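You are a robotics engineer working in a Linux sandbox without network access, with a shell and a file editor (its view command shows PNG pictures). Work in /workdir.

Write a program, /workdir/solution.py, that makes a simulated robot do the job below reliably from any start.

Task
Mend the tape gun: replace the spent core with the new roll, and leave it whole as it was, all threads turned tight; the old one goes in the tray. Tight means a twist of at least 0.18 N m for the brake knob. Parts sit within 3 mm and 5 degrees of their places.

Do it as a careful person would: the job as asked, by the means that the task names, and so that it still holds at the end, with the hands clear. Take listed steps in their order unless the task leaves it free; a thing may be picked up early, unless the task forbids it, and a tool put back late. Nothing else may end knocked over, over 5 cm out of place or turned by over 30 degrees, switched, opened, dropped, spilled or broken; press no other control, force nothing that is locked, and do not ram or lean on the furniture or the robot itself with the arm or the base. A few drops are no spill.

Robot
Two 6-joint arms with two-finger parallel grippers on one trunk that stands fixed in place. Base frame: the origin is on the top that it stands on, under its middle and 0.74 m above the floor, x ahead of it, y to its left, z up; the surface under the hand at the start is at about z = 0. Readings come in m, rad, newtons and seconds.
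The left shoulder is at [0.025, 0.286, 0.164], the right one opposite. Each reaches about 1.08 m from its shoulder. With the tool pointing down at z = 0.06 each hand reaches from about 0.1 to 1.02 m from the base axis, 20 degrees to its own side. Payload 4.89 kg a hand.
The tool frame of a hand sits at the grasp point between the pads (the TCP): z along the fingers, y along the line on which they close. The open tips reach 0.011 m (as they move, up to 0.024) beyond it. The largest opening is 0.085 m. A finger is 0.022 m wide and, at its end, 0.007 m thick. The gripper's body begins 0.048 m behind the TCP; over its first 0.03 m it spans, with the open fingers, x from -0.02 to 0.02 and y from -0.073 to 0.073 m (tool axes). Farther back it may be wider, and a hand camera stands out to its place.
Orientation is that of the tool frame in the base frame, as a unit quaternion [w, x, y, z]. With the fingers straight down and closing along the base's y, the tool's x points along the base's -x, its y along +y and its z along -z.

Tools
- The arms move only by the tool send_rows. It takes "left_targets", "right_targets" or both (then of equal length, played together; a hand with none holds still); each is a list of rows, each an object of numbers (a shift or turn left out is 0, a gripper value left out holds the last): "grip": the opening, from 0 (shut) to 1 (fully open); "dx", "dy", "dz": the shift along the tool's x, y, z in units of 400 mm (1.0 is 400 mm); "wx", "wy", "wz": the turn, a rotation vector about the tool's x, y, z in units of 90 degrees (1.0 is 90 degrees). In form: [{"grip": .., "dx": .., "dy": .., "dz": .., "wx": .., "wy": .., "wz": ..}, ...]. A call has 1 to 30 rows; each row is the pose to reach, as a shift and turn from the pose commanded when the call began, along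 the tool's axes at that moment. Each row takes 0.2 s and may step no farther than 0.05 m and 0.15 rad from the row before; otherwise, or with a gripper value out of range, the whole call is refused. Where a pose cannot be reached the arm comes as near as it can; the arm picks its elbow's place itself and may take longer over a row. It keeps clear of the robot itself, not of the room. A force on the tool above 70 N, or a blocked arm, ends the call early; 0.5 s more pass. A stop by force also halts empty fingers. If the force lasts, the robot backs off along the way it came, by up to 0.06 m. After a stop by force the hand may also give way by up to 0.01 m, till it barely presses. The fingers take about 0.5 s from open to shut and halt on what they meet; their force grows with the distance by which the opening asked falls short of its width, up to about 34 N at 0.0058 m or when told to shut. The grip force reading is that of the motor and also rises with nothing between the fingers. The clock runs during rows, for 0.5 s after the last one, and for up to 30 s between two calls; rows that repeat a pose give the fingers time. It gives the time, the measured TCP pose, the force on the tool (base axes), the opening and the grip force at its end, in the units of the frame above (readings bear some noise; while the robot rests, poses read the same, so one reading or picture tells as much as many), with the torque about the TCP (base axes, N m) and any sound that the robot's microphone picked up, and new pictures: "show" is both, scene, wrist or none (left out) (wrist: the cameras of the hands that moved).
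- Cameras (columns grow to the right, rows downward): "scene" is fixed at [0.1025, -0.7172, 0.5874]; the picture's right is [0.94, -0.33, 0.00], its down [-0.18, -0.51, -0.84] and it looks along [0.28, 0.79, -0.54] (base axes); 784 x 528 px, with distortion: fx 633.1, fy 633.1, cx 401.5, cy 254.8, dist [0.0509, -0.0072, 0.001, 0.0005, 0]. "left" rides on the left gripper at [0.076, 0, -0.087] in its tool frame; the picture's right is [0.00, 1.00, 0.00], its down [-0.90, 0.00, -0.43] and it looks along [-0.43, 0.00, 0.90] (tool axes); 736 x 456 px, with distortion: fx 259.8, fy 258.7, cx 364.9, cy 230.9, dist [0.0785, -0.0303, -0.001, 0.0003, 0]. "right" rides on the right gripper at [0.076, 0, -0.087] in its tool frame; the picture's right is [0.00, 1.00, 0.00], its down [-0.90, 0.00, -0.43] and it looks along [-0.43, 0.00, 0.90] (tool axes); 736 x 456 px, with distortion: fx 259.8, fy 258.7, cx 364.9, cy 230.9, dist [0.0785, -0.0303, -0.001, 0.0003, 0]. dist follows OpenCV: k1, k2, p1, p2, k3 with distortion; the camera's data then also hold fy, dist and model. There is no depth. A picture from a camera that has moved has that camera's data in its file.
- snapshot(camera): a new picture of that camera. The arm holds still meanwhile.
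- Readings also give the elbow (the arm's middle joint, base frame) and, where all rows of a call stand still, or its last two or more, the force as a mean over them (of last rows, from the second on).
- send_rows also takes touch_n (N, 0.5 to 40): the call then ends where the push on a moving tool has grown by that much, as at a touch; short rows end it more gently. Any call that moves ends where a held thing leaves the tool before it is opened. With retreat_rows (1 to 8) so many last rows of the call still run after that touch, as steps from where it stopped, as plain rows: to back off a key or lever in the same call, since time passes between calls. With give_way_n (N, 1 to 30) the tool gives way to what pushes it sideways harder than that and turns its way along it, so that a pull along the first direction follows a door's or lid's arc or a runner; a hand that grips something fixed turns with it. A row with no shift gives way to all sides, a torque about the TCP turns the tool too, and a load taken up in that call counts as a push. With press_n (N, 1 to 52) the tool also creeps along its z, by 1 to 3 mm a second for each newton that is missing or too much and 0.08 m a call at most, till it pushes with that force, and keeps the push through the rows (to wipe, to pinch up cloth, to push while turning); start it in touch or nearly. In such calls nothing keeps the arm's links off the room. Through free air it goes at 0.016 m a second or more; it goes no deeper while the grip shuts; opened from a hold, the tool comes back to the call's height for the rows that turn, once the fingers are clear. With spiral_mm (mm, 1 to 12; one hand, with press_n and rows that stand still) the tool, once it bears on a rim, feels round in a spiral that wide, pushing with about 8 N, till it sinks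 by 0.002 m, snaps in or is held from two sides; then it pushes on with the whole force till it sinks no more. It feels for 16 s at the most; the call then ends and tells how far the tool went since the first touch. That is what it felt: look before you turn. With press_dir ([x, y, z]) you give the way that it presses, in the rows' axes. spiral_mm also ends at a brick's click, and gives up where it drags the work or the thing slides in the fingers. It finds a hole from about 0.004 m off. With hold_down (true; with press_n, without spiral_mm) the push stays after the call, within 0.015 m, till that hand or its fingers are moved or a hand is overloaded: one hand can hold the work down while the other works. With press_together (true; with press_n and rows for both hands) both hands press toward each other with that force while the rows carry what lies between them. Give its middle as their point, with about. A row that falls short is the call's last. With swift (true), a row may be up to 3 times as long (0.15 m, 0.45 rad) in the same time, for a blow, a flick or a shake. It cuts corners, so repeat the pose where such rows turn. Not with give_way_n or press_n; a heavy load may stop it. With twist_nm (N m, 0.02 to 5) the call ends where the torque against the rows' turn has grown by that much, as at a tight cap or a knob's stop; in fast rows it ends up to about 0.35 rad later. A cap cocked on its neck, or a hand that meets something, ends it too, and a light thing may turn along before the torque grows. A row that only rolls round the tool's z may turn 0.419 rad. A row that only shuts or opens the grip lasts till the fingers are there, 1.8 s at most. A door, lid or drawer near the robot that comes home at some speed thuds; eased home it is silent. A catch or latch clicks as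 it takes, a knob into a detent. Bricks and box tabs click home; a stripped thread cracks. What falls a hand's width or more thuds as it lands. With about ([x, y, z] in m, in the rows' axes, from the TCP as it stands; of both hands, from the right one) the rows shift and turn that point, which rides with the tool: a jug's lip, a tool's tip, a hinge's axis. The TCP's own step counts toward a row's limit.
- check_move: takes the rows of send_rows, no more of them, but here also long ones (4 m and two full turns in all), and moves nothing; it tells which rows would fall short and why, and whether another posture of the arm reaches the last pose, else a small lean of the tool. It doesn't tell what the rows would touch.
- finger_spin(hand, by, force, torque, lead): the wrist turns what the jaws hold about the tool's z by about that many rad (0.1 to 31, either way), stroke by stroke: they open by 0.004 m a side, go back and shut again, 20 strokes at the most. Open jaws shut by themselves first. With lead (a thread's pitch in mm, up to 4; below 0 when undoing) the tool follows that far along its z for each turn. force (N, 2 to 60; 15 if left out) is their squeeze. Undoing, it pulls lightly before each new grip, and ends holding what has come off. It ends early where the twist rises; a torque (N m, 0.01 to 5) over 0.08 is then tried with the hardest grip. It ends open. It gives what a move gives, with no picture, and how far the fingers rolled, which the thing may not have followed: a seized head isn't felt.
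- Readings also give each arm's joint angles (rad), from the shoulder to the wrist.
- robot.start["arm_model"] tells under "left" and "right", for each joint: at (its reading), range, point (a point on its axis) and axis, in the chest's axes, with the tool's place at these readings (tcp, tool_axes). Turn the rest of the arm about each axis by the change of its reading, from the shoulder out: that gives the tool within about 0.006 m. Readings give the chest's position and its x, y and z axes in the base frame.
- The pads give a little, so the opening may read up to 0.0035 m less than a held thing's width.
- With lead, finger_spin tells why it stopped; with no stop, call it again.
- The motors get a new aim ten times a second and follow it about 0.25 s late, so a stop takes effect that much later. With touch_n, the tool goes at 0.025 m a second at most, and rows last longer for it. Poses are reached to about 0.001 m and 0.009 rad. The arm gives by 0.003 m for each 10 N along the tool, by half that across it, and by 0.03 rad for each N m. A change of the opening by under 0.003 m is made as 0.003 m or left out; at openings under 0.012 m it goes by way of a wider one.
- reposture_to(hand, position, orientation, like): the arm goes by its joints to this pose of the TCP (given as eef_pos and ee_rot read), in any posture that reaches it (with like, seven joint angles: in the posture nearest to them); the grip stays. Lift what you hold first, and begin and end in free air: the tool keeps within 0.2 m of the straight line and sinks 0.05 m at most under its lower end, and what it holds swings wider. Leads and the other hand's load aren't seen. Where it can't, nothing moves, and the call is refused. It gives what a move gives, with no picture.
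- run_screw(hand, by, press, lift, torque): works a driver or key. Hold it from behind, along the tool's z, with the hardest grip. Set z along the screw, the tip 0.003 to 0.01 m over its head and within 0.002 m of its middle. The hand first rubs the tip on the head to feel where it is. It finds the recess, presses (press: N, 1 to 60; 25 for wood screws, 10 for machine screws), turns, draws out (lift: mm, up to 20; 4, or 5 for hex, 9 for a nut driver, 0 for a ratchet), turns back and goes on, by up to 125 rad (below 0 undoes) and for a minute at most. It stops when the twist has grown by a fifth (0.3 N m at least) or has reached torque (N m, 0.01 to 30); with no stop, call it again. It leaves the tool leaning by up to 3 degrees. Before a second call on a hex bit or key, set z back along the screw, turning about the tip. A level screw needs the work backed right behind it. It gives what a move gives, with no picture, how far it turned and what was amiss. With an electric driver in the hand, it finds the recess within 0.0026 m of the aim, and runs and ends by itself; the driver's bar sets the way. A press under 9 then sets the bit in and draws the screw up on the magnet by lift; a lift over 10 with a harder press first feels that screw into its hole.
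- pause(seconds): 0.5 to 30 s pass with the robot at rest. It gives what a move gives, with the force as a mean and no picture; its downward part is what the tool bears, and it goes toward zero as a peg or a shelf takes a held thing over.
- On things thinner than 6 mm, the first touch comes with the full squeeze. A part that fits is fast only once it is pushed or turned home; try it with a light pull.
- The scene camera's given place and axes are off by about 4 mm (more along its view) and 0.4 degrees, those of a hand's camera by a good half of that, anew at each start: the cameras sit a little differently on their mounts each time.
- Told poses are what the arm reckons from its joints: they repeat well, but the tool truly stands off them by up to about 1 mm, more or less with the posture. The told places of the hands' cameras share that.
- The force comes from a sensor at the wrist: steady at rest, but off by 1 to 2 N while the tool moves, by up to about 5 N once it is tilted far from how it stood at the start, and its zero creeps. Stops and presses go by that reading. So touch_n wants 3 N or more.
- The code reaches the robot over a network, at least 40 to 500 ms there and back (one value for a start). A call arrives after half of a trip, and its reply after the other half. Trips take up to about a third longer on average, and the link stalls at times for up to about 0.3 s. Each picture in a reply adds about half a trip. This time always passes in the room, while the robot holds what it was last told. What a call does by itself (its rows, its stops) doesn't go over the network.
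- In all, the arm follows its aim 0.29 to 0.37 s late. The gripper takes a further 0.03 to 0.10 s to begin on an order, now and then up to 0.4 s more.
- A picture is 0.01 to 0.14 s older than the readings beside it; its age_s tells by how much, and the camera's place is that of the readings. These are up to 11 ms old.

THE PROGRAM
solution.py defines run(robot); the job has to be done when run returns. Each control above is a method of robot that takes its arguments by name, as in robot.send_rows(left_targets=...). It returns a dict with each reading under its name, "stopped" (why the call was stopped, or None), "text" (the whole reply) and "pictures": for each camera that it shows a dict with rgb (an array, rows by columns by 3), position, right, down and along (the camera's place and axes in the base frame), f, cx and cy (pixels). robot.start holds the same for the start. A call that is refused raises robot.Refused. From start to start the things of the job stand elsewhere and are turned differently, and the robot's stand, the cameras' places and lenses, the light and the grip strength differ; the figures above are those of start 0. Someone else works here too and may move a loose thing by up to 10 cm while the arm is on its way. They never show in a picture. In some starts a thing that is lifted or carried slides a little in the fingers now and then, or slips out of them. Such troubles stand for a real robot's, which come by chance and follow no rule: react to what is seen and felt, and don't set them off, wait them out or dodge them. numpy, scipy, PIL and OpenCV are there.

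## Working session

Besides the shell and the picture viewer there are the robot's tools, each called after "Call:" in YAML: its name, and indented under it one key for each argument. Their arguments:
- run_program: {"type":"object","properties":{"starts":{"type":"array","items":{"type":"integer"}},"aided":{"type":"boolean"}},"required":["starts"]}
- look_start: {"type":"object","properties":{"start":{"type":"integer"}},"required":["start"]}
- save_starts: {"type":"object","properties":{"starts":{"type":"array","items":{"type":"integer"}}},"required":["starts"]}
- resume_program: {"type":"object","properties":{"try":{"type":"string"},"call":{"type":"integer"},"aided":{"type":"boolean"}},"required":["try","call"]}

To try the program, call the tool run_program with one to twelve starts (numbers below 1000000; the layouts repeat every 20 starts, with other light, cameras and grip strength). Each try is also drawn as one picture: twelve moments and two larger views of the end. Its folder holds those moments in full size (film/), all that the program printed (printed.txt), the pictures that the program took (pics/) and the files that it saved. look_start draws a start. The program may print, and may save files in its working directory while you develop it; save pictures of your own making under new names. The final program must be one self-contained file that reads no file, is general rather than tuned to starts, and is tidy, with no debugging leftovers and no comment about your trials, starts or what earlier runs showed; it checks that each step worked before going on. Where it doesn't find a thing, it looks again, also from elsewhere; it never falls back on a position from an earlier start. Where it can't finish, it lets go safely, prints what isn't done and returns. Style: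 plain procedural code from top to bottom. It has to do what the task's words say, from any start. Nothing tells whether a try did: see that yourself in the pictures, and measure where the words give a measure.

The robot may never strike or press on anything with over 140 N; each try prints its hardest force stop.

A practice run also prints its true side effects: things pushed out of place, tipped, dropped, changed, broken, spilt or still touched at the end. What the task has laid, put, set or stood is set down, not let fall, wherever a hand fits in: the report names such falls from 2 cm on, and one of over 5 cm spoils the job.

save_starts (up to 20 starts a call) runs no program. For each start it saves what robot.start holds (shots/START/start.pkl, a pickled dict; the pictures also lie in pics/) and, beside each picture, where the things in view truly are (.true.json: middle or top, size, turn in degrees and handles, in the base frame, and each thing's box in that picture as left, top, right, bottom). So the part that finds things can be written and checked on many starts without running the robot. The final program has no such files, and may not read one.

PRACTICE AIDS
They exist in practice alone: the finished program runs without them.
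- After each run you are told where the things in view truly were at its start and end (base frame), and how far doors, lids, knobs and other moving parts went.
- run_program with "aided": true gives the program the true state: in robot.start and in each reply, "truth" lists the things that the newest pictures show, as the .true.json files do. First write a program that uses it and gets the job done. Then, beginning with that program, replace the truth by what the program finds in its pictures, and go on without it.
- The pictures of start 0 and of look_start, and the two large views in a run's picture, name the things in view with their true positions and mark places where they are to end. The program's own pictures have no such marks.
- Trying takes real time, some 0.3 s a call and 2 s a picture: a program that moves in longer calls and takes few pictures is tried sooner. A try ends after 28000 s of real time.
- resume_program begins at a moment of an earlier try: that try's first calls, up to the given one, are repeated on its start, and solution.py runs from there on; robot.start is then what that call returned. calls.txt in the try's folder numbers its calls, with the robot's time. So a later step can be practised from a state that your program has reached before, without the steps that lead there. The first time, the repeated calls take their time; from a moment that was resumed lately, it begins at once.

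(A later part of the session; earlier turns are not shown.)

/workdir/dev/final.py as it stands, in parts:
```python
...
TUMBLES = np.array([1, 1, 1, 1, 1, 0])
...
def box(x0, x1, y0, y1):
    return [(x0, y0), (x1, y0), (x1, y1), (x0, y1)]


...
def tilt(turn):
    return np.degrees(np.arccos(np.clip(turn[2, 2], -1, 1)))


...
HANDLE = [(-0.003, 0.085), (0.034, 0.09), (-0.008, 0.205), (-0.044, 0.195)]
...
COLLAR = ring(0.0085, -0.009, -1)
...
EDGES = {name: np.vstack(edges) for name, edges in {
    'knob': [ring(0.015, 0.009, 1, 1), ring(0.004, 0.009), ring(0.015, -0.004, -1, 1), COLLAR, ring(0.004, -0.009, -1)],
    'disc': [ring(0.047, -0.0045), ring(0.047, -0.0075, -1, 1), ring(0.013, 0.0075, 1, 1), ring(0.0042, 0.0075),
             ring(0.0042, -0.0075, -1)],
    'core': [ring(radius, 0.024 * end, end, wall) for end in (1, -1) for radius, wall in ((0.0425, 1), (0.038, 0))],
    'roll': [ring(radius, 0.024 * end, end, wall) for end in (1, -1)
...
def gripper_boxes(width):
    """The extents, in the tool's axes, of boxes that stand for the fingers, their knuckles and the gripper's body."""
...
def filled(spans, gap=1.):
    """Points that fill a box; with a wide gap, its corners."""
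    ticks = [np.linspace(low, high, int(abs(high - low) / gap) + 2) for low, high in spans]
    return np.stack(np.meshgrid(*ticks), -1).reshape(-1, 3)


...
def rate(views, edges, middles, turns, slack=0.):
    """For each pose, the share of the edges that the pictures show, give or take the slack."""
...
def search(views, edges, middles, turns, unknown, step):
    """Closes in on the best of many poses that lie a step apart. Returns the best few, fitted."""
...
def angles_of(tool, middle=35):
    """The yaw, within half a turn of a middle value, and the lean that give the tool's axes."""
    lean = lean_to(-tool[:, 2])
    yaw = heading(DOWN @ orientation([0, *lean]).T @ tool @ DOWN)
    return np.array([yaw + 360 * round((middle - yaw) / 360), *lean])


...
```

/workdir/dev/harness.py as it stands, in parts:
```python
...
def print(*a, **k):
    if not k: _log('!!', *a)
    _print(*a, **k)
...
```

```bash
cd /workdir; sed -n 260,660p dev/final.py
```

```text
    for view in views:
        red, green, blue = np.moveaxis(view['log'] - np.median(view['log'][view['clear'] > 0], 0), 2, 0)
        shade = cv2.GaussianBlur(np.clip(np.minimum(12 * (red - green), 5 * (green - blue)) - 0.5, 0, 1), (0, 0), 4)
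        u, v = np.clip(project(view, middles) + 0.5, 0, np.subtract(shade.shape[::-1], 1)).astype(int).T
        total += (shade * view['clear'])[v, u]
        count += view['clear'][v, u]
    return total / np.maximum(count, 0.6 * len(views))


def best_apart(middles, scores, cell, each, count):
    """The best poses, but only so many from each cell of space."""
    order = np.argsort(-scores)[:100 * count]
    cells = np.floor(middles[order] / cell) @ [1, 1e3, 1e6]
    grouped = np.argsort(cells, kind='stable')
    rank = np.arange(len(order)) - np.searchsorted(cells[grouped], cells[grouped])
    return order[np.sort(grouped[rank < each])][:count]


def lattice(middle, reach, step, turns, axes=LEVEL):
    """All poses with one of the turns and a middle within reach along the axes."""
    ticks = [np.arange(-int(extent / step), int(extent / step) + 1) * step for extent in reach]
    grid = np.stack(np.meshgrid(*ticks), -1).reshape(-1, 3) @ axes.T
    return np.repeat(middle + grid, len(turns), 0), np.tile(turns, (len(grid), 1, 1))


def search(views, edges, middles, turns, unknown, step):
    """Closes in on the best of many poses that lie a step apart. Returns the best few, fitted."""
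    random = np.random.default_rng(0)
    size = np.linalg.norm(edges[:, :2], axis=1).mean()
    while step > 0.0016:
        scores = rate(views, edges[::int(1 + 250 * step * min(1, len(edges) / 200))], middles, turns, 0.6 * step)
        keep = np.repeat(best_apart(middles, scores, 0.02, 40, max(40, len(middles) // 100)), 5 * np.count_nonzero(unknown))
        change = random.uniform(-0.7, 0.7, (len(keep), 6)) * unknown * np.repeat([step, step / size], 3)
        middles = middles[keep] + np.einsum('nij,nj->ni', turns[keep], change[:, :3])
        turns = turns[keep] @ Rot.from_rotvec(change[:, 3:]).as_matrix()
        step *= 0.6
    best = best_apart(middles, rate(views, edges, middles, turns), 0.01, 2, 8)
    return sorted((fit(views, edges, middles[i], turns[i], unknown) for i in best), key=lambda found: -found[2])


def near(views, edges, middle, turn, unknown=SLIDES, reach=0.01):
    """Finds a thing that is within reach, sideways, of where it is thought to be."""
    middles, turns = lattice(middle, (reach, reach, 0), 0.001, [turn], turn)
    return fit(views, edges, middles[rate(views, edges, middles, turns).argmax()], turn, unknown)


def calibrate(views, middle):
    """Works out how the camera sits on its mount, from pictures of the knob and disc from all sides."""
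    mount[:] = 0
    single = [near([view], EDGES['top'], middle, LEVEL, np.array([1, 1, 0.6, 0.1, 0.1, 0]), 0.014) for view in views]
    matches = [match(view, EDGES['top'], *found[:2], 1.5) for view, found in zip(views, single)]
    middle = np.mean([found[0] for found in single], 0) * [1, 1, 0]
    change, spread = np.zeros(12), np.r_[0.01 * SLIDES, np.repeat([0.002, 0.0015], 3)]
    for pixels in (6, 1.5, 0.75, 0.75):
        if pixels < 1:
            matches = [match(view, EDGES['top'], middle + change[:3], LEVEL, 1.5) for view in views]
        change = solve(views, matches, middle, LEVEL, change, spread, pixels)
        mount[:] = change[6:]
    return fit(views, EDGES['top'], middle + change[:3], LEVEL, SLIDES)


# ---------------------------------------------------------------- the hands

def orientation(angles):
    """The tool's axes for a yaw and a lean (about x and y) away from straight down."""
    return Rot.from_rotvec(np.radians([*angles[1:], 0])).as_matrix() @ spun(angles[0]) @ DOWN


def lean_to(axis):
    """The lean that tips the vertical over into an axis."""
    side = np.arctan2(axis[0], -axis[1])
    return np.degrees(np.arctan2(np.hypot(*axis[:2]), axis[2])) * np.array([np.cos(side), np.sin(side)])


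def pitched(yaw, pitch):
    return np.array([yaw, *spun(yaw)[:2, 1] * pitch])


def tool_pose(hand='right'):
    w, x, y, z = reading[hand + '_ee_rot']
    return np.array(reading[hand + '_eef_pos'], float), Rot.from_quat([x, y, z, w]).as_matrix()


def angles_of(tool, middle=35):
    """The yaw, within half a turn of a middle value, and the lean that give the tool's axes."""
    lean = lean_to(-tool[:, 2])
    yaw = heading(DOWN @ orientation([0, *lean]).T @ tool @ DOWN)
    return np.array([yaw + 360 * round((middle - yaw) / 360), *lean])


def measured(hand='right'):
    """The hand's place and angles. The joints tell which way round the wrist is wound."""
    place, tool = tool_pose(hand)
    joints = reading[hand + '_joint angles']
    return np.r_[place, angles_of(tool, np.degrees(joints[0] - joints[6]) * (1 if hand == 'right' else -1))]


def rows_between(start, goal, shares):
    """The rows for so many shares of the way from one pose of a hand to another."""
    axes, way, rows = orientation(start[3:]), goal - start, []
    for share in shares:
        turn = Rot.from_matrix(axes.T @ orientation(start[3:] + share * way[3:])).as_rotvec()
        shift_and_turn = np.r_[share * way[:3] @ axes / 0.4, turn / (np.pi / 2)]
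        rows.append(dict(zip(('dx', 'dy', 'dz', 'wx', 'wy', 'wz'), shift_and_turn.tolist())))
    return rows


def move(robot, place=None, angles=None, hand='right', grip=None, hold=0, step=0.035, **options):
    """Moves a hand in a straight line. Returns whether a touch or twist that was asked for stopped it."""
    start, goal = aim[hand], aim[hand].copy()
    goal[:3] = start[:3] if place is None else place
    goal[3:] = start[3:] if angles is None else angles
    way = goal - start
    only_rolls = np.linalg.norm(way[:3]) < 0.0015 and not way[4:].any()
    count = int(max(np.linalg.norm(way[:3]) / step, np.linalg.norm(way[3:]) / (20 if only_rolls else 7.5))) + 1
    if count + hold > 30:
        return (move(robot, *np.split(start + way / 2, 2), hand, grip, 0, step, **options)
                or move(robot, *np.split(goal, 2), hand, grip, hold, step, **options))
    rows = rows_between(start, goal, np.minimum(np.arange(1, count + hold + 1) / count, 1))
    rows = rows if grip is None else [dict(row, grip=grip) for row in rows]
    reading.update(robot.send_rows(**{hand + '_targets': rows}, **options))
    miss = measured(hand) - goal
    short = 'press_n' not in options and (np.linalg.norm(miss[:3]) > 0.008 or np.linalg.norm(miss[3:]) > 5)
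    aim[hand] = measured(hand) if reading['stopped'] or short or 'press_n' in options else goal
    if held:
        part, (tcp, tool) = held['part'], tool_pose()
        poses[part] = tcp + tool @ held['middle'], tool @ held['turn']
        if 'left the tool' in str(reading['stopped']) or reading['right_grip_width'] < 0.002:
            held.clear()
            raise Mishap(f'the {part} slipped out of the fingers')
    if (reading['stopped'] and not options) or (short and not reading['stopped']):
        raise Mishap(f'the {hand} hand did not get through')
    return bool(reading['stopped'])


def rise(robot, by, **options):
    return move(robot, aim['right'][:3] + by * UP, **options)


def align(robot, place, angles):
    """Moves through free air and takes out what error is left."""
    move(robot, place, angles, hold=1)
    miss = measured() - aim['right']
    if np.linalg.norm(miss[:3]) > 0.0006 or np.linalg.norm(miss[3:]) > 0.5:
        aim['right'] = measured()
        move(robot, place, angles, hold=1)


def look(robot):
    reading.update(robot.snapshot(camera='right'))
    return prepare(reading['pictures']['right'], *tool_pose(), reading['right_grip_width'])


# ---------------------------------------------------------------- room to move

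def cells(points):
    """Columns and rows of the height map, which has 2 mm cells."""
    return np.clip((points[..., :2] + [0, 0.7]) / 0.002, 0, [449, 699]).astype(np.int32)


def relief(without=None):
    """A height map of all that has been found, save for one part."""
    blocks = {
        'gun': [(0.016, box(-0.025, 0.11, 0, 0.09)), (0.016, ring(0.045, 0)[:, :2]), (0.062, ring(0.013, 0)[:, :2]),
                (0.0915, ring(0.004, 0)[:, :2]), (0.067, box(-0.01, 0.1, 0.076, 0.092)),
                (0.071, box(0.078, 0.121, -0.01, 0.08)), (0.042, HANDLE), *[(0.059, np.multiply(rib, 1.1)) for rib in RIBS]],
        'tray': [(0.039, box(*sorted((x, 0.96 * x)), -0.07, 0.07)) for x in (-0.075, 0.075)]
                + [(0.039, box(-0.075, 0.075, *sorted((y, 0.96 * y)))) for y in (-0.07, 0.07)],
        'leaflet': [(BOARD + 1.4 * (x + 0.005), box(x, 0.195, -0.21, 0.21)) for x in np.arange(0, 0.19, 0.005)],
    }
    ground = np.full((700, 450), BOARD, np.float32)
    for name, (middle, turn) in poses.items():
        if name in blocks:
            shapes = [(height, middle[:2] + corners @ turn[:2, :2].T) for height, corners in blocks[name]]
        else:
            points = middle + EDGES[name][:, :3] @ turn.T
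            shapes = [] if name == without else [(points[:, 2].max(), points)]
        for height, points in shapes:
            ground = np.maximum(ground, cv2.fillConvexPoly(0 * ground, cv2.convexHull(cells(points)), float(height)))
    return cv2.dilate(ground, np.ones((3, 3)))


def hand_points(width):
    """Points, in the tool's axes, that fill the gripper, its camera and the wrist."""
    behind = [((-0.04, 0.04), (-0.04, 0.04), (-0.16, -0.075)), ((0.04, 0.1), (-0.03, 0.03), (-0.12, -0.072)),
              ((-0.05, 0.05), (-0.05, 0.05), (-0.2, -0.17))]
    return np.vstack([filled(spans, 0.006) for spans in gripper_boxes(width)] + [filled(spans, 0.012) for spans in behind])


def sunk(ground, points, place, angles):
    """How deep points that ride with the tool would be in the height map."""
    points = place + points @ orientation(angles).T
    column, row = cells(points).T
    return ground[row, column] - points[:, 2]


def roomiest(robot, part, choices, wanted):
    """Of choices that begin with the tool's place and angles and a cost, the best that the arm reaches.

    Best is what leaves the open hand room, leans least and is nearest to the wanted yaw."""
    ground, hand = relief(part), hand_points(0.085 * PARTS[part]['opening'])

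    def cost(choice):
        place, angles, own = choice[:3]
        return (own + np.maximum(sunk(ground, hand, place, angles) + 0.002, 0).sum()
                + 1e-3 * np.hypot(*angles[1:]) + 1e-4 * abs(angles[0] - wanted))

    for choice in sorted((c for c in choices if -95 < c[1][0] < 165 and np.hypot(*c[1][1:]) < SLANT + 5), key=cost):
        rows = rows_between(aim['right'], np.r_[choice[0], choice[1]], np.arange(1, 9) / 8)
        if 'right hand would fall short' not in robot.check_move(right_targets=rows):
            return choice
    raise Mishap(f'the hand finds no way to hold the {part}')


def nearest_x(y):
    """How near the raised right hand can come to the robot without meeting one of its shoulders."""
    return np.interp(y, [-0.35, -0.2, 0.1, 0.27], [0.275, 0.18, 0.18, 0.355])


def cramped(part, middles):
    """By how much a part on the board is too near the robot to be taken from straight above."""
    return np.maximum(nearest_x(middles[..., 1]) + 0.045 - PARTS[part]['wall'] - middles[..., 0], 0)


def viewpoint(x, y, z):
    """The nearest place where the right arm is neither against a shoulder nor at full stretch."""
    x = max(x, nearest_x(y))
    return np.array([x, min(y, SHOULDER[1] + np.sqrt(max((0.85 - 0.6 * z) ** 2 - (x - SHOULDER[0]) ** 2, 0))), z])


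def travel(robot, place, angles, grip=None):
    """Goes up, across and down to a place, just clear of what lies between and round the robot's shoulders."""
    stops = [aim['right'], np.r_[place, angles]]
    path = np.linspace(*stops, 60)
    inside = nearest_x(path[:, 1]) - path[:, 0]
    if inside.max() > max(inside[0], inside[-1], 0) + 0.002:
        stops.insert(1, path[inside.argmax()] + inside.max() * np.eye(6)[0])
    points = hand_points(reading['right_grip_width'] if grip is None else 0.085 * grip)
    if held:
        spec = PARTS[held['part']]
        body = filled([(-spec['radius'], spec['radius'])] * 2 + [(-spec['half'], spec['half'])], 0.005)
        points = np.vstack([points, held['middle'] + body[np.hypot(*body.T[:2]) <= spec['radius']] @ held['turn'].T])
    ground = relief(held.get('part'))
    height = 0.012 + max(sunk(ground, points, between[:3] * [1, 1, 0], between[3:]).max()
                         for leg in zip(stops, stops[1:]) for between in np.linspace(*leg, 40))
    height = height if held else max(height, CRUISE)
    if stops[0][2] < height - 0.002:
        move(robot, [*stops[0][:2], height], step=0.015 if held else 0.035)
    for stop in stops[1:]:
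        move(robot, [*stop[:2], max(height, stop[2])], stop[3:], grip=grip, hold=1)
    if place[2] < height:
        move(robot, place, hold=1)


def held_aslant():
    return tilt(DOWN @ held['turn']) > SLANT / 2


def free_spot():
    """A clear place for the held part: near the spindle, out of the left hand's way and off the other parts' paths."""
    part, (hub, turn) = held['part'], poses['gun']
    radius, margin = PARTS[part]['radius'], 0.11 if held_aslant() else 0.045
    spots = lattice([*hub[:2], BOARD], (0.171, 0.3, 0), 0.005, [LEVEL])[0]
    room = cv2.distanceTransform((relief(part) < BOARD + 0.002).astype(np.uint8), cv2.DIST_L2, 5) * 0.002
    column, row = cells(spots).T
    ways = (spots - hub)[:, :2]
    cost = np.linalg.norm(ways, axis=1) + 400 * np.maximum(margin + radius - room[row, column], 0) ** 2
    cost += 3 * np.maximum(ways @ turn[:2, 0], 0) + 30 * cramped(part, spots - [0.01, 0, 0])
    for place, gap in [(hub + turn @ HANDLE_GRIP, 0.19 if part == 'knob' else 0), *[(spot, 0.09) for spot in shunned]]:
        cost += 3 * np.maximum(gap - np.linalg.norm((spots - place)[:, :2], axis=1), 0)
    for other in set(PARTS) & set(poses) - {part}:
        there = np.broadcast_to((poses[other][0] - hub)[:2], ways.shape)
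        if np.linalg.norm(there[0]) > 0.02:
            for point, path in ((there, ways), (ways, there)):
                share = np.clip((point * path).sum(1) / ((path * path).sum(1) + 1e-9), 0, 1)[:, None]
                cost += np.maximum(radius + PARTS[other]['radius'] - np.linalg.norm(point - share * path, axis=1), 0)
    return spots[cost.argmin()]


# ---------------------------------------------------------------- finding things

def overview(robot, places, height):
    """Pictures from high up, with the camera looking nearly straight down."""
    views = []
    for place in places:
        travel(robot, viewpoint(*place, height), pitched(0, 20), grip=1)
        views.append(look(robot))
    return views


def look_round(robot, middle, yaws):
    """Close pictures of a place, with the camera on different sides of it."""
    views = []
    for yaw in sorted(yaws, key=lambda yaw: yaw * (1 if aim['right'][3] < np.mean(yaws) else -1)):
        travel(robot, viewpoint(*middle[:2], max(CRUISE, middle[2] + 0.04)), [yaw, 0, 0], grip=None if views else 0.8)
        views.append(look(robot))
    return views


def spot_on_board(views, name, edges, height, headings):
    """Searches pictures from high up for a thing that stands on the board. Returns whether it is there."""
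    turns = [spun(angle) for angle in headings]
    unknown, step = (SLIDES_AND_TURNS, 0.012) if len(turns) > 1 else (SLIDES, 0.006)
    *pose, shown = search(views, edges, *lattice([0.42, 0, height], (0.28, 0.56, 0), step, turns), unknown, step)[0]
    if shown > SEEN:
        poses[name] = tuple(pose)
    return shown > SEEN


def survey(robot):
    """Finds the gun, the new roll, the tray and the leaflet, and calibrates the camera on the gun."""
    wanted = [('gun', EDGES['gun with knob'], 0, range(0, 360, 8)), ('tray', EDGES['tray'], 0, range(0, 180, 10)),
              ('roll', EDGES['roll'], BOARD + PARTS['roll']['half'], [0])]
    for places in ([(0.43, -0.18), (0.43, 0.12)], [(0.46, 0.25), (0.36, 0), (0.46, -0.3)], [(0.5, -0.1), (0.36, -0.25), (0.36, 0.15)]):
        views = overview(robot, places, 0.35)
        wanted = [thing for thing in wanted if not spot_on_board(views, *thing)]
        if not wanted:
            break
    else:
        raise Mishap(f'the {wanted[0][0]} was not found')
    hub, turn = poses['gun']
    close = look_round(robot, hub, (-90, 0, 90, 170))
    hub, _, shown = calibrate(close, hub)
    if shown < SEEN:
        mount[:] = 0
        raise Mishap('the knob and disc were not made out from close by')
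    poses['gun'] = home['gun'] = near(close, EDGES['gun with knob'], hub, turn, SLIDES_AND_TURNS, 0.002)[:2]
    for part in ('knob', 'disc', 'core'):
        poses[part] = seat(part), LEVEL
    beyond = lattice(hub + [0.18, 0, 0], (0.12, 0.25, 0), 0.012, [spun(angle) for angle in range(-30, 31, 4)])
    *pose, shown = search(views + close, EDGES['leaflet'], *beyond, SLIDES_AND_TURNS, 0.012)[0]
    if shown > SEEN / 2:
        poses['leaflet'] = tuple(pose)


def stands_at(views, name, place, swing):
    """Measures the gun or the tray in close pictures. Returns whether it stands about at a place."""
    turns = [poses[name][1] @ spun(angle) for angle in range(-swing, swing + 1, 2)]
    tried = lattice([*place[:2], 0], (0.02, 0.02, 0), 0.004, turns)
    *pose, shown = max((search(views, EDGES[model], *tried, SLIDES_AND_TURNS, 0.004)[0] for model in LOOKS[name]),
                       key=lambda found: found[2])
    if shown > 0.9 * SEEN:
        for part in [part for part in PARTS if name == 'gun' and on_spindle(part)]:
            poses[part] = poses[part][0] + pose[0] - poses[name][0], poses[part][1]
        poses[name] = tuple(pose)
    return shown > 0.9 * SEEN


def find_stand(robot, name):
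    """Measures where the gun or the tray stands now. Returns the close pictures."""
    for places in ([(0.43, -0.15), (0.43, 0.15)], [(0.46, 0.25), (0.36, 0), (0.46, -0.3)], None):
        views = look_round(robot, poses[name][0], (0, 80))
        if stands_at(views, name, poses[name][0], 12):
            return views
        if places:
            views = overview(robot, places, 0.35)
            any(spot_on_board(views, name, EDGES[model], 0, range(0, 360, 8)) for model in LOOKS[name])
    raise Mishap(f'the {name} was not found')


def seat(part):
    return poses['gun'][0] + PARTS[part]['seat'] * UP


def measure(views, part, middle, turn):
    """Fits the pose of a part that is about where it is thought to be. The knob's collar tells which way up it is."""
    tried = [(middle + shift * turn[:, 2], turn @ flip) for shift in (0, 0.005, -0.005)
             for flip in ((LEVEL, DOWN) if part == 'knob' else (LEVEL,))]
    fits = [fit(views, EDGES[part], *near(views, EDGES[part], *pose, reach=0.012)[:2], TUMBLES) for pose in tried]
    middle, turn, shown = max(fits, key=lambda found: found[2] + 0.6 * rate(views, COLLAR, found[0][None], found[1][None])[0])
    return middle, turn @ DOWN if PARTS[part]['wall'] and turn[2, 2] < 0 else turn, shown


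def confirm(robot, part, middle, turn, views=None):
    """Looks closely at a part, and at the gun if that may carry it. Returns whether the part is there."""
    views = views or look_round(robot, middle, (0, 80))
    middle, turn, shown = measure(views, part, middle, turn)
    if shown < SEEN or (part == 'knob' and amber(views, middle[None])[0] < 0.25):
        return False
    if -0.0015 < middle[2] - seat(part)[2] < 0.012 and tilt(turn) < 12:
        stands_at(views, 'gun', middle, 12 if np.linalg.norm((middle - seat(part))[:2]) < 0.004 else 40)
    height = seat(part)[2] if np.linalg.norm((middle - seat(part))[:2]) < 0.004 else BOARD + PARTS[part]['half']
    if abs(middle[2] - height) < 0.0025 and tilt(turn) < (8 if part == 'knob' else 2.5):
        middle, turn, _ = fit(views, EDGES[part], np.array([*middle[:2], height]), LEVEL, SLIDES)
    poses[part] = middle, turn
    return True


def candidates(views, part, centre):
    """The likeliest poses, any way up, of a part that rests on something within reach of a centre."""
    spec = PARTS[part]
    step = 0.004 if part == 'knob' else 0.01
    middles = lattice([*centre[:2], 0.06], (0.14, 0.14, 0.053), step, [LEVEL])[0]
    if 'leaflet' in poses:
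        x, y, z = ((middles - poses['leaflet'][0]) @ poses['leaflet'][1]).T
        middles = middles[(np.abs(y) > 0.21) | (z > BOARD + 1.4 * x + 0.018)]
    ground = relief(part)
    if part == 'knob':
        column, row = cells(middles).T
        colour = amber(views, middles) * (middles[:, 2] > ground[row, column] - 0.008)
        middles = middles[best_apart(middles, colour, 0.02, 20, np.clip((colour > 0.7 * colour.max()).sum(), 20, 200))]
```

```bash
cd /workdir; sed -n 660,1055p dev/final.py
```

```text
        middles = middles[best_apart(middles, colour, 0.02, 20, np.clip((colour > 0.7 * colour.max()).sum(), 20, 200))]
    heights = np.linspace(1, 0 if spec['wall'] else -1, 150 if spec['wall'] else 300)
    leans = np.degrees(np.arccos(heights) * [np.cos(2.4 * np.arange(len(heights))), np.sin(2.4 * np.arange(len(heights)))])
    turns = np.tile([orientation([0, *lean]) @ DOWN for lean in leans.T], (len(middles), 1, 1))
    middles = np.repeat(middles, len(heights), 0)
    column, row = cells(middles).T
    lowest = middles[:, 2] - np.abs(turns[:, 2, 2]) * spec['half'] - np.hypot(*turns[:, 2, :2].T) * spec['radius']
    support = cv2.dilate(ground, np.ones((int(1000 * spec['radius']) + 11,) * 2))[row, column]
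    rests = (lowest > -step) & (lowest < support + step)
    likeliest = []
    for middle, turn, shown in search(views, EDGES[part], middles[rests], turns[rests], TUMBLES, step) if rests.any() else []:
        if shown > 0.7 * SEEN and all(np.linalg.norm(middle - other) > 0.01 for other, _ in likeliest):
            likeliest.append((middle, turn))
    return likeliest[:3]


def hunt(robot, part, centre):
    """Searches a piece of the board for a part. Returns whether it is there."""
    places = [centre[:2] + shift for shift in ((-0.1, 0), (-0.02, -0.09), (0.03, 0), (-0.02, 0.09))]
    views = overview(robot, np.clip(places, (0.25, -0.5), 0.5), 0.22)
    return any(confirm(robot, part, *pose) for pose in candidates(views, part, centre))


def find(robot, part, views=None):
    """Measures where a part is now: first where it should be, then round about, then all over the board."""
    centres = [poses[part][0], *[poses['gun'][0] + [x, y, 0] for y in (0, -0.22, 0.22, -0.4) for x in (-0.14, 0.02)]]
    if not (confirm(robot, part, *poses[part], views) or any(hunt(robot, part, centre) for centre in centres)):
        raise Mishap(f'the {part} was not found')


def on_spindle(part):
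    middle, turn = poses[part]
    return np.linalg.norm((middle - seat(part))[:2]) < 0.004 and tilt(turn) < 12


def seated(part):
    middle, turn = poses[part]
    return on_spindle(part) and abs(middle[2] - seat(part)[2]) < 0.0025 and tilt(turn) < 4


def laid_out(part):
    """Whether a part stands upright on the board, clear of the gun's hub and handy to take."""
    middle, turn = poses[part]
    return (tilt(turn) < 4 and middle[2] < BOARD + PARTS[part]['half'] + 0.003 and not cramped(part, middle)
            and np.linalg.norm((middle - seat(part))[:2]) > PARTS[part]['radius'] + 0.065)


# ---------------------------------------------------------------- picking and placing

def wanted_yaw():
    """The yaw at which one finger goes between two ribs of the hub, on the side away from the handle."""
    return (heading(poses['gun'][1]) + 95) % 360 - 95


def shut(robot, part):
    move(robot, grip=0)
    if abs(reading['right_grip_width'] - PARTS[part]['width']) > 0.0035:
        raise Mishap(f'the fingers did not get hold of the {part}')


def let_go(robot):
    held.clear()
    move(robot, grip=float(np.clip((reading['right_grip_width'] + 0.012) / 0.085, 0, 1)))
    aim['right'] = measured()


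def grasps(part):
    """The ways to hold a part: the tool's place and angles, a cost, and the part's pose in the tool's axes.

    The knob and the disc are taken by the middle, the core and the roll by the wall. The hand comes along
    the axis, or aslant where the part has fallen over, so that the wrist can give it a quarter turn.
    Near the robot it may lean a little."""
    spec = PARTS[part]
    middle, turn = poses[part]
    ways = [(0, 1, 0.)] + [(SLANT / 3, 1, 0.02)] * bool(cramped(part, middle))
    if tilt(turn) > 30:
        ways += [(SLANT, 1, 0.06)] + [(SLANT, -1, 0.06 if spec['wall'] else 0.2)] * (part != 'disc')
    for slant, end, cost in ways:
        upright = orientation([0, *lean_to(end * turn[:, 2])]) @ DOWN
        share = slant / SLANT
        x, z = share * np.array(spec['aslant']) + [0, (1 - share) * (spec['depth'] + 0.009 * share)]
        for side in (1, -1) if spec['wall'] and not laid_out(part) else (1,):
            for yaw in wanted_yaw() + np.arange(0, 360, 10):
                tool, offset = upright @ orientation(pitched(yaw, slant)), np.array([x, side * spec['wall'], z])
                yield middle - tool @ offset, angles_of(tool), cost, offset, tool.T @ (upright if spec['wall'] else turn)


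def pick(robot, part):
    """Grasps a part, after a last look at it from just above."""
    middle, turn = poses[part]
    place, angles, _, offset, turned = roomiest(robot, part, grasps(part), wanted_yaw())
    inward = orientation(angles)[:, 2]
    travel(robot, place - 0.035 * inward, angles, grip=PARTS[part]['opening'])
    now, _, shown = near([look(robot)], EDGES[part], middle, turn, reach=0.006)
    if shown < 0.8 * SEEN:
        raise Mishap(f'the {part} is no longer where it was')
    if tilt(turn) < 30:
        place = place + (now - middle) * (0.5 if np.linalg.norm(now - middle) < 0.002 else 1)
    align(robot, place - 0.035 * inward, angles)
    move(robot, place, touch_n=5)
    short = (place - tool_pose()[0]) @ inward
    if short > 0.006:
        raise Mishap(f'the fingers met something on the way to the {part}')
    shut(robot, part)
    held.update(part=part, middle=offset + [0, 0, short], turn=turned)


def has_slid(robot):
    """Looks at how the held part sits in the fingers now."""
    part, (place, tool) = held['part'], tool_pose()
    middle, turn = place + tool @ held['middle'], tool @ DOWN
    turns = [turn @ Rot.from_euler('y', angle, degrees=True).as_matrix() for angle in range(-30, 31, 3)]
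    now, turned, shown = search([look(robot)], EDGES[part], *lattice(middle, (0.014, 0, 0.014), 0.002, turns, turn),
                                np.array([1, 0.3, 1, 0, 1, 0]), 0.002)[0]
    shift = (now - middle) @ tool
    most_shift, most_turn = (0.01, 12) if part == 'knob' else (0.0035, 3.5)
    slid = abs(shift @ [0.8, 0, 0.6]) > 0.0022 or np.linalg.norm(shift) > most_shift or tilt(turn.T @ turned) > most_turn
    if slid and shown > SEEN:
        held.update(middle=(now - place) @ tool, turn=tool.T @ turned)
    return slid


def bring(robot, foot, above, wanted):
    """Carries the held part to so far above a place for its foot. Returns the tool's pose for that place.

    The part ends upright. If the hand has it by its underside, it ends on its side, with its top within reach."""
    spec, up = PARTS[held['part']], held['turn'][:, 2]
    middle, yaws = foot + spec['half'] * UP, wanted + np.arange(-360, 361, 10)
    if up[2] > 0:
        middle, yaws = foot + spec['radius'] * UP, yaws[np.abs(yaws - 35) > 60]
        up = (up[2] * up - UP) / np.hypot(*up[:2])
    turns = [[yaw, *-lean_to(orientation([yaw, 0, 0]) @ up)] for yaw in yaws]
    choices = [(middle - orientation(angles) @ held['middle'], angles, 0) for angles in turns]
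    place, angles, _ = roomiest(robot, held['part'], choices, wanted)
    travel(robot, place + above * UP, angles)
    return place, angles


def set_down(robot, spot):
    """Lowers the held part until it stands at a spot, and lets go. A spot where that fails is shunned from then on."""
    part = held['part']
    shunned.append(spot)
    place, _ = bring(robot, spot, 0.052, aim['right'][3])
    if not (move(robot, place + 0.008 * UP, touch_n=4) or move(robot, place - 0.014 * UP, step=0.002, touch_n=4)):
        raise Mishap(f'nothing took the weight of the {part}')
    if tool_pose()[0][2] > place[2] + 0.016:
        raise Mishap(f'something is in the way of the {part}')
    shunned.pop()
    let_go(robot)
    rise(robot, 0.035)


def hold_gun(robot):
    """The left hand takes the gun by its handle."""
    if aim['left'][2] > 0.06:
        hub, turn = poses['gun']
        place, yaw = hub + turn @ HANDLE_GRIP, (heading(turn) - 69 + 90) % 180 - 90
        move(robot, place + [0, 0.12, 0.18], [yaw, 0, 0], 'left', grip=0.75)
        move(robot, place + spun(yaw) @ [-0.02, 0, 0.08], pitched(yaw, -12), 'left')
        stopped = move(robot, place, hand='left', touch_n=6)
        move(robot, hand='left', grip=0.75 if stopped else 0)
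        if not 0.025 < reading['left_grip_width'] < 0.048:
            raise Mishap('the left hand did not get hold of the gun')


def ease_back(robot):
    """The left hand slides the gun back by the little that it has crept during the work."""
    (hub, turn), (first_hub, first_turn) = poses['gun'], home['gun']
    back = first_turn @ turn.T
    if np.linalg.norm(first_hub - hub) < 0.015 and abs(heading(back)) < 12:
        angles = pitched(aim['left'][3] + heading(back), -12)
        move(robot, first_hub + back @ (aim['left'][:3] - hub), angles, 'left', step=0.003, touch_n=10)


def free_gun(robot):
    """The left hand lets go and withdraws to the side."""
    if aim['left'][1] < 0.5:
        move(robot, hand='left', grip=0.75)
        move(robot, [aim['left'][0] - 0.02, aim['left'][1], max(aim['left'][2], 0.16)], hand='left')
        move(robot, [0.36, 0.62, 0.34], [0, 0, 0], 'left')


# ---------------------------------------------------------------- the steps of the job

def pull_holds(robot, by, rest):
    """Lifts the gripped knob a little and tells whether the thread holds it back."""
    rise(robot, by, hold=4)
    return reading['right_wrist_force'][2] < rest - 2.5


def unscrew(robot):
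    """Turns the knob off its thread, stroke by stroke, and ends holding it."""
    hold_gun(robot)
    find(robot, 'knob')
    middle = poses['knob'][0].copy()
    travel(robot, middle + 0.045 * UP, [183, 0, 0], grip=0.5)
    for _ in range(14):
        place = middle + PARTS['knob']['depth'] * UP
        move(robot, hold=3)
        rest = reading['right_wrist_force'][2]
        move(robot, angles=[-105, *aim['right'][4:]])
        align(robot, [*place[:2], aim['right'][2]], [-105, 0, 0])
        if move(robot, place, touch_n=8):
            raise Mishap('the fingers met something on the way to the knob')
        shut(robot, 'knob')
        move(robot, place + PITCH * 0.8 * UP, [183, *aim['right'][4:]])
        middle[2] = min(middle[2] + PITCH * 0.8, seat('knob')[2] + 0.0075)
        poses['knob'] = middle.copy(), LEVEL
        if middle[2] > seat('knob')[2] + 0.0045:
            held.update(part='knob', middle=PARTS['knob']['depth'] * UP, turn=DOWN)
            if not pull_holds(robot, 0.003, rest) and not pull_holds(robot, 0.004, rest):
                return
            move(robot, middle + PARTS['knob']['depth'] * UP)
        let_go(robot)
    raise Mishap('the knob does not come off')


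def lay_out(robot, part):
    """Leaves a part that has just been measured standing upright on the board. Turning it over takes two goes."""
    for _ in range(3):
        if laid_out(part):
            return
        if part == 'knob' and on_spindle(part):
            unscrew(robot)
        else:
            free_gun(robot)
            pick(robot, part)
        set_down(robot, free_spot())
        free_gun(robot)
        find(robot, part)
    if not laid_out(part):
        raise Mishap(f'the {part} does not stand upright on the board')


def take_off(robot, part):
    find(robot, part)
    lay_out(robot, part)


def in_tray():
    middle, turn = poses['tray']
    offset = (poses['core'][0] - middle) @ turn
    return (np.abs(offset[:2]) < 0.032).all() and offset[2] < 0.041 and tilt(poses['core'][1]) < 5


def discard_core(robot):
    """Stands the spent core in the tray."""
    find_stand(robot, 'tray')
    find(robot, 'core')
    if tilt(poses['core'][1]) > 30:
        lay_out(robot, 'core')
    if not in_tray():
        pick(robot, 'core')
        set_down(robot, poses['tray'][0] + 0.013 * UP)
        find(robot, 'core', find_stand(robot, 'tray'))
    if not in_tray():
        raise Mishap('the core does not stand in the tray')


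def slip_on(robot, part, rim):
    """Lowers the held part over the spindle, feeling for the way where it bears on a rim so far above its seat."""
    foot = seat(part) - PARTS[part]['half'] * UP
    place, angles = bring(robot, foot, rim + 0.008, wanted_yaw())
    if has_slid(robot):
        place, angles = bring(robot, foot, rim + 0.008, wanted_yaw())
    align(robot, place + (rim + 0.008) * UP, angles)
    for attempt in range(3):
        if attempt == 2:
            move(robot, hold=3, press_n=6, spiral_mm=5)
        move(robot, [*aim['right'][:2], place[2] - 0.006], touch_n=5)
        if tool_pose()[0][2] < place[2] + 0.008:
            let_go(robot)
            rise(robot, 0.035)
            return
    raise Mishap(f'the {part} does not go on')


def put_on(robot, part, rim):
    """Seats the roll or the disc on the gun."""
    find(robot, part)
    if not seated(part):
        lay_out(robot, part)
        find_stand(robot, 'gun')
        pick(robot, part)
        slip_on(robot, part, rim)
        find(robot, part)
    if not seated(part):
        raise Mishap(f'the {part} does not sit in its place')


def start_knob(robot):
    """Fetches the knob and sets it on the tip of the spindle."""
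    lay_out(robot, 'knob')
    hold_gun(robot)
    find_stand(robot, 'gun')
    pick(robot, 'knob')
    place = seat('knob') + held['middle'][2] * UP
    travel(robot, place + 0.019 * UP, [183, 0, 0])
    if has_slid(robot):
        raise Mishap('the knob slid in the fingers')
    align(robot, place + 0.019 * UP, [183, 0, 0])
    move(robot, place + 0.003 * UP, touch_n=4)
    move(robot, angles=[-105, *aim['right'][4:]], press_n=4, twist_nm=0.12)
    if tool_pose()[0][2] > place[2] + 0.0095:
        move(robot, hold=3, press_n=5, spiral_mm=4)
    if tool_pose()[0][2] > place[2] + 0.0105:
        raise Mishap('the knob does not go on the spindle')
    let_go(robot)


def screw_on(robot):
    """Screws the knob down until it bears on the disc, then tightens it."""
    find(robot, 'knob')
    if on_spindle('knob'):
        hold_gun(robot)
    else:
        start_knob(robot)
    find(robot, 'knob')
    if not on_spindle('knob'):
        raise Mishap('the knob is not on the spindle')
    middle = poses['knob'][0].copy()
    travel(robot, middle + 0.04 * UP, [183, 0, 0], grip=0.5)
    for _ in range(12):
        align(robot, [*middle[:2], aim['right'][2]], [183, 0, 0])
        move(robot, middle + PARTS['knob']['depth'] * UP, touch_n=8)
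        shut(robot, 'knob')
        bears = move(robot, angles=[-105, *aim['right'][4:]], press_n=3, twist_nm=0.12)
        let_go(robot)
        if bears:
            break
        middle[2] = max(middle[2] - PITCH * 0.8, seat('knob')[2])
        move(robot, angles=[183, *aim['right'][4:]])
    else:
        raise Mishap('the knob does not come to bear')
    for torque in TIGHT:
        align(robot, [*middle[:2], seat('knob')[2] + PARTS['knob']['depth']], [110, 0, 0])
        reading.update(robot.finger_spin(hand='right', by=4., force=20, torque=torque, lead=1000 * PITCH))
        aim['right'] = measured()
        tight = 'torque asked for' in reading['text']
        if tight:
            break
    poses['knob'] = np.array([*middle[:2], seat('knob')[2]]), LEVEL
    find(robot, 'knob')
    if not (tight and seated('knob')):
        raise Mishap('the knob is not tight on its seat')
    ease_back(robot)
    free_gun(robot)


def back_off(robot):
    """Puts down what the right hand holds, and takes both hands away from the work."""
    for _ in range(3):
        try:
            if held:
                set_down(robot, free_spot())
        except Mishap as mishap:
            print(f'While putting a part down, {mishap}.')
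    let_go(robot)
    move(robot, [*aim['right'][:2], max(aim['right'][2], 0.22)])
    free_gun(robot)


def get_ready(robot):
    """Raises both hands and takes the left one out of the way."""
    for hand in aim:
        move(robot, [*aim[hand][:2], 0.38], hand=hand)
    free_gun(robot)


def run(robot):
    reading.update(robot.start)
    aim.update(left=measured('left'), right=measured('right'))
    steps = [('raise the hands', get_ready),
             ('find the things', survey),
             ('take the knob off', take_off, 'knob'),
             ('take the disc off', take_off, 'disc'),
             ('put the spent core in the tray', discard_core),
             ('put the new roll on', put_on, 'roll', 0.048),
             ('put the disc back', put_on, 'disc', 0.029),
             ('screw the knob back tight', screw_on)]
    failures = 0
    while steps and failures < TRIES:
        name, step, *details = steps[0]
        try:
            if failures:
                back_off(robot)
            step(robot, *details)
            steps, failures = steps[1:], 0
        except (Mishap, robot.Refused, ValueError) as mishap:
            print(f'Trying to {name}: {mishap}.')
            failures += 1
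    try:
        back_off(robot)
    except (Mishap, robot.Refused, ValueError) as mishap:
        print(f'While withdrawing: {mishap}.')
    print('Not done: ' + '; '.join(step[0] for step in steps) + '.' if steps else 'The tape gun is reloaded.')
```

```bash
cd /workdir; python3 - <<'E'
import ast,re
src=open('dev/final.py').read()
t=ast.parse(src)
names={}
for n in t.body:
    if isinstance(n,(ast.FunctionDef,ast.ClassDef)): names[n.name]=n
    elif isinstance(n,ast.Assign):
        for tg in n.targets:
            for x in ast.walk(tg):
                if isinstance(x,ast.Name): names[x.id]=n
loads=[x.id for x in ast.walk(t) if isinstance(x,ast.Name) and isinstance(x.ctx,ast.Load)]
print('unused globals',[k for k in names if k not in loads])
for f in ast.walk(t):
    if isinstance(f,ast.FunctionDef):
        st={x.id for x in ast.walk(f) if isinstance(x,ast.Name) and isinstance(x.ctx,ast.Store)}|{a.arg for a in f.args.args}
        ld={x.id for x in ast.walk(f) if isinstance(x,ast.Name) and isinstance(x.ctx,ast.Load)}
        u=st-ld-{'_'}
        if u: print(f.name,u)
for i,l in enumerate(src.split('\n'),1):
    if len(l)>122: print(i,len(l))
E
cat dev/harness.py; cat dev/build.sh dev/sm.sh; ls runs | tail -20
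```

```text
unused globals ['run']
152 126
193 123
220 123
291 124
425 125
446 123
573 135
629 126
662 123
670 126


# ======== development harness (not part of the program)
import json, time, traceback
np.set_printoptions(precision=4, suppress=True, linewidth=200)
_N = {'call': 0, 'pic': 0, 'depth': 0}; _TR = {}
def _log(*a):
    with open('log.txt', 'a') as f: print(' ' * _N['depth'] + ' '.join(str(x) for x in a), file=f)
def _f(x, k=1000, d=1): return '[' + ' '.join(f'{v * k:.{d}f}' for v in np.ravel(x)) + ']'
_NAME = {'knob': 'brake knob', 'disc': 'keeper disc', 'core': 'spent core', 'roll': 'new roll', 'gun': 'green tape gun', 'tray': 'tray'}
def _tr(p):
    t = _TR.get(_NAME.get(p))
    return f"TRUE {_f(t['centre'], d=0)} y{t['yaw']:.0f} t{t['tilt']}" if t else ''
class _Spy:
    def __init__(self, robot): self.robot = robot; self.start = robot.start; self.Refused = robot.Refused
    def __getattr__(self, name):
        def call(**kw):
            r = getattr(self.robot, name)(**kw); _N['call'] += 1
            if name == 'check_move':
                if 'every row' not in r['text']: _log('. check', r['text'][:100])
                return r
            reading.update(r)
            for t in r.get('truth') or []: _TR[t['name']] = t
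            if name == 'snapshot':
                pic = r['pictures'][kw['camera']]; _N['pic'] += 1; n = f"v{_N['pic']:03d}"
                cv2.imwrite(n + '.png', pic['rgb'][..., ::-1])
                d = {k: (v.tolist() if hasattr(v, 'tolist') else v) for k, v in pic.items() if k != 'rgb'}
                d.update(tcp=tool_pose()[0].tolist(), tool=tool_pose()[1].tolist(), width=reading['right_grip_width'], truth=r.get('truth'), mount=mount.tolist(),
                         poses={k: [v[0].tolist(), v[1].tolist()] for k, v in poses.items()})
                json.dump(d, open(n + '.json', 'w')); _log(f'. #{_N["call"]} snap {n}')
                return r
            h = 'left' if 'left_targets' in kw else 'right'; m = measured(h)
            opts = {k: v for k, v in kw.items() if 'targets' not in k}
            extra = ' | '.join(l for l in r['text'].split('\n') if not l.startswith(('left_', 'right_', 'chest', 'clock', 'left joints', 'right joints')))
            _log(f". #{_N['call']} {r['clock']:.0f}s {h[0]} {_f(m[:3])} {_f(m[3:], 1)} F{_f(r[h + '_wrist_force'], 1)} T{_f(r[h + '_wrist_torque'], 1, 2)} w{r[h + '_grip_width'] * 1000:.1f}", opts or '', extra[:260].replace('the force on the tool changed by as much as was asked', 'TOUCH'))
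            return r
        return call
def _wrap(name, after=None):
    f = globals()[name]
    def g(*a, **k):
        tag = name + '(' + ','.join(x for x in a if isinstance(x, str)) + ')'
        if not after: _log('>', tag); _N['depth'] += 1
        t = time.process_time()
        try: r = f(*a, **k)
        finally:
            if not after: _N['depth'] -= 1
        if after: _log('=', tag, after(r, *a), f'{time.process_time() - t:.1f}cpu' if time.process_time() - t > 1.5 else '')
        return r
    globals()[name] = g
def _p(r): return f'{_f(r[0])} h{heading(r[1]):.1f} t{tilt(r[1]):.1f}' + (f' q{r[2]:.2f}' if len(r) > 2 else '')
def _which(e): return next((k for k, v in EDGES.items() if v is e), '?')
for _n in 'survey unscrew take_off confirm lay_out discard_core slip_on put_on start_knob screw_on back_off pick set_down hunt turn_over'.split():
    if _n in globals(): _wrap(_n)
_wrap('search', lambda r, v, e, *a: f'{_which(e)} {_p(r[0])} {_tr(_which(e).split()[0])}')
_wrap('near', lambda r, v, e, *a: f'{_which(e)} {_p(r)}')
_wrap('measure', lambda r, v, p, *a: f'{_p(r)} {_tr(p)}')
_wrap('calibrate', lambda r, *a: f'{_p(r)} {_f(mount)} {_tr("knob")}')
_wrap('has_slid', lambda r, *a: f'{r} expected {_p(poses[held["part"]])}')
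_wrap('stands_at', lambda r, v, n, *a: f'{r} {_p(poses[n])}')
_wrap('roomiest', lambda r, *a: f'{_f(r[0])} {_f(r[1], 1)} {r[2]}')
_wrap('candidates', lambda r, *a: ' ; '.join(_p(x) for x in r))
_wrap('free_spot', lambda r, *a: _f(r))
_print = print
def print(*a, **k):
    if not k: _log('!!', *a)
    _print(*a, **k)
_run = run
def run(robot):
    try: _run(_Spy(robot))
    except Exception: _log(traceback.format_exc()); _print('CRASH', traceback.format_exc()[-200:])
#!/bin/bash
cd /workdir/dev; cat final.py harness.py "$@" > ../solution.py; python -c "import sys; sys.path.insert(0,'/workdir'); import solution" && echo built
#!/bin/bash
# short summary of runs
for d in "$@"; do echo "== $d"; grep -E "!!|has_slid\(\) True|spiral|rolled|Trace|Error|hunt" $d/log.txt | sed -E 's/ +\. (#[0-9]+) ([0-9]+s).*(spiral_mm|rolled)/ \1 \3/; s/the twist at the wrist rose to the torque asked for/OK/; s/; the commanded pose.*//' | cut -c1-170; done
020_start213
021_start213
022_start213
023_start300
023_start301
023_start302
023_start303
023_start304
023_start305
023_start306
023_start307
023_start308
023_start309
023_start310
023_start311
024_start215
025_start215
026_start215
027_start215
028_start215
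```

```bash
cd /workdir; cp dev/final.py dev/final_v3.py; awk 'length>120{print NR": "$0}' dev/final.py
```

```text
87: RIBS = [[tuple(spun(angle)[:2, :2] @ corner) for corner in box(0.013, 0.032, -0.003, 0.003)] for angle in (90, 210, 330)]
152:     u, v = cv2.initUndistortRectifyMap(lens, np.array(picture.get('dist', [0.] * 5)), None, lens, (columns, rows), cv2.CV_32F)
193:             u, v = (np.clip(flat[:, i] * view['focal'][i] + view['centre'][i] + 0.5, 0, clear.shape[1 - i] - 1).astype(int)
220:     best = np.arange(len(edges)), (strength / (strength + view['floor']) * np.exp(-0.5 * (offsets / reach) ** 2)).argmax(1)
243:         change = change - np.linalg.solve(weighted @ slopes.T + np.diag(stiffness), weighted @ miss + stiffness * change)
291:         keep = np.repeat(best_apart(middles, scores, 0.02, 40, max(40, len(middles) // 100)), 5 * np.count_nonzero(unknown))
425:                 (0.071, box(0.078, 0.121, -0.01, 0.08)), (0.042, HANDLE), *[(0.059, np.multiply(rib, 1.1)) for rib in RIBS]],
446:     return np.vstack([filled(spans, 0.006) for spans in gripper_boxes(width)] + [filled(spans, 0.012) for spans in behind])
573:     for places in ([(0.43, -0.18), (0.43, 0.12)], [(0.46, 0.25), (0.36, 0), (0.46, -0.3)], [(0.5, -0.1), (0.36, -0.25), (0.36, 0.15)]):
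629:     middle, turn, shown = max(fits, key=lambda found: found[2] + 0.6 * rate(views, COLLAR, found[0][None], found[1][None])[0])
662:     leans = np.degrees(np.arccos(heights) * [np.cos(2.4 * np.arange(len(heights))), np.sin(2.4 * np.arange(len(heights)))])
670:     for middle, turn, shown in search(views, EDGES[part], middles[rests], turns[rests], TUMBLES, step) if rests.any() else []:
744:                 yield middle - tool @ offset, angles_of(tool), cost, offset, tool.T @ (upright if spec['wall'] else turn)
776:     slid = abs(shift @ [0.8, 0, 0.6]) > 0.0022 or np.linalg.norm(shift) > most_shift or tilt(turn.T @ turned) > most_turn
```

```bash
cd /workdir; python3 - <<'E'
import ast
p='dev/final.py'
s=open(p).read(); old=s
def rep(a,b):
    global s
    assert s.count(a)==1,a
    s=s.replace(a,b)
rep("box(0.013, 0.032, -0.003, 0.003)] for angle in (90, 210, 330)]","box(0.013, 0.032, -0.003, 0.003)]\n        for angle in (90, 210, 330)]")
rep("np.array(picture.get('dist', [0.] * 5)), None, lens, (columns, rows), cv2.CV_32F)","np.array(picture.get('dist', [0.] * 5)), None, lens,\n                                       (columns, rows), cv2.CV_32F)")
rep("""            u, v = (np.clip(flat[:, i] * view['focal'][i] + view['centre'][i] + 0.5, 0, clear.shape[1 - i] - 1).astype(int)
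                    for i in (0, 1))""","""            u, v = (np.clip(flat[:, i] * view['focal'][i] + view['centre'][i] + 0.5,
                            0, clear.shape[1 - i] - 1).astype(int) for i in (0, 1))""")
rep("""    best = np.arange(len(edges)), (strength / (strength + view['floor']) * np.exp(-0.5 * (offsets / reach) ** 2)).argmax(1)""",
"""    best = (np.arange(len(edges)),
            (strength / (strength + view['floor']) * np.exp(-0.5 * (offsets / reach) ** 2)).argmax(1))""")
rep("np.diag(stiffness), weighted @ miss + stiffness * change)","np.diag(stiffness),\n                                          weighted @ miss + stiffness * change)")
rep("max(40, len(middles) // 100)), 5 * np.count_nonzero(unknown))","max(40, len(middles) // 100)),\n                         5 * np.count_nonzero(unknown))")
rep("(0.042, HANDLE), *[(0.059,","(0.042, HANDLE),\n                *[(0.059,")
rep("in gripper_boxes(width)] + [filled(spans, 0.012) for spans in behind])","in gripper_boxes(width)]\n                     + [filled(spans, 0.012) for spans in behind])")
rep("(0.46, -0.3)], [(0.5, -0.1),","(0.46, -0.3)],\n                   [(0.5, -0.1),")
rep("""    middle, turn, shown = max(fits, key=lambda found: found[2] + 0.6 * rate(views, COLLAR, found[0][None], found[1][None])[0])""",
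"""    middle, turn, shown = max(fits, key=lambda found:
                              found[2] + 0.6 * rate(views, COLLAR, found[0][None], found[1][None])[0])""")
rep("""    leans = np.degrees(np.arccos(heights) * [np.cos(2.4 * np.arange(len(heights))), np.sin(2.4 * np.arange(len(heights)))])""",
"""    leans = np.degrees(np.arccos(heights)
                       * [np.cos(2.4 * np.arange(len(heights))), np.sin(2.4 * np.arange(len(heights)))])""")
rep("""    for middle, turn, shown in search(views, EDGES[part], middles[rests], turns[rests], TUMBLES, step) if rests.any() else []:
""","""    fits = search(views, EDGES[part], middles[rests], turns[rests], TUMBLES, step) if rests.any() else []
    for middle, turn, shown in fits:
""")
rep("""                yield middle - tool @ offset, angles_of(tool), cost, offset, tool.T @ (upright if spec['wall'] else turn)""",
"""                yield (middle - tool @ offset, angles_of(tool), cost,
                       offset, tool.T @ (upright if spec['wall'] else turn))""")
rep("""    slid = abs(shift @ [0.8, 0, 0.6]) > 0.0022 or np.linalg.norm(shift) > most_shift or tilt(turn.T @ turned) > most_turn""",
"""    slid = (abs(shift @ [0.8, 0, 0.6]) > 0.0022 or np.linalg.norm(shift) > most_shift
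            or tilt(turn.T @ turned) > most_turn)""")
open(p,'w').write(s)
a,b=ast.parse(old),ast.parse(s)
print('changed:',[getattr(x,'name','?') for x,y in zip(a.body,b.body) if ast.dump(x)!=ast.dump(y)])
E
awk 'length>120{print NR": "$0}' dev/final.py; cp dev/final.py solution.py; python -c "import solution; print('ok')"; grep -n "open(\|import\|start[0-9]" solution.py
```

```text
changed: ['candidates']
ok
7:import cv2
8:import numpy as np
9:from scipy.spatial.transform import Rotation as Rot
```

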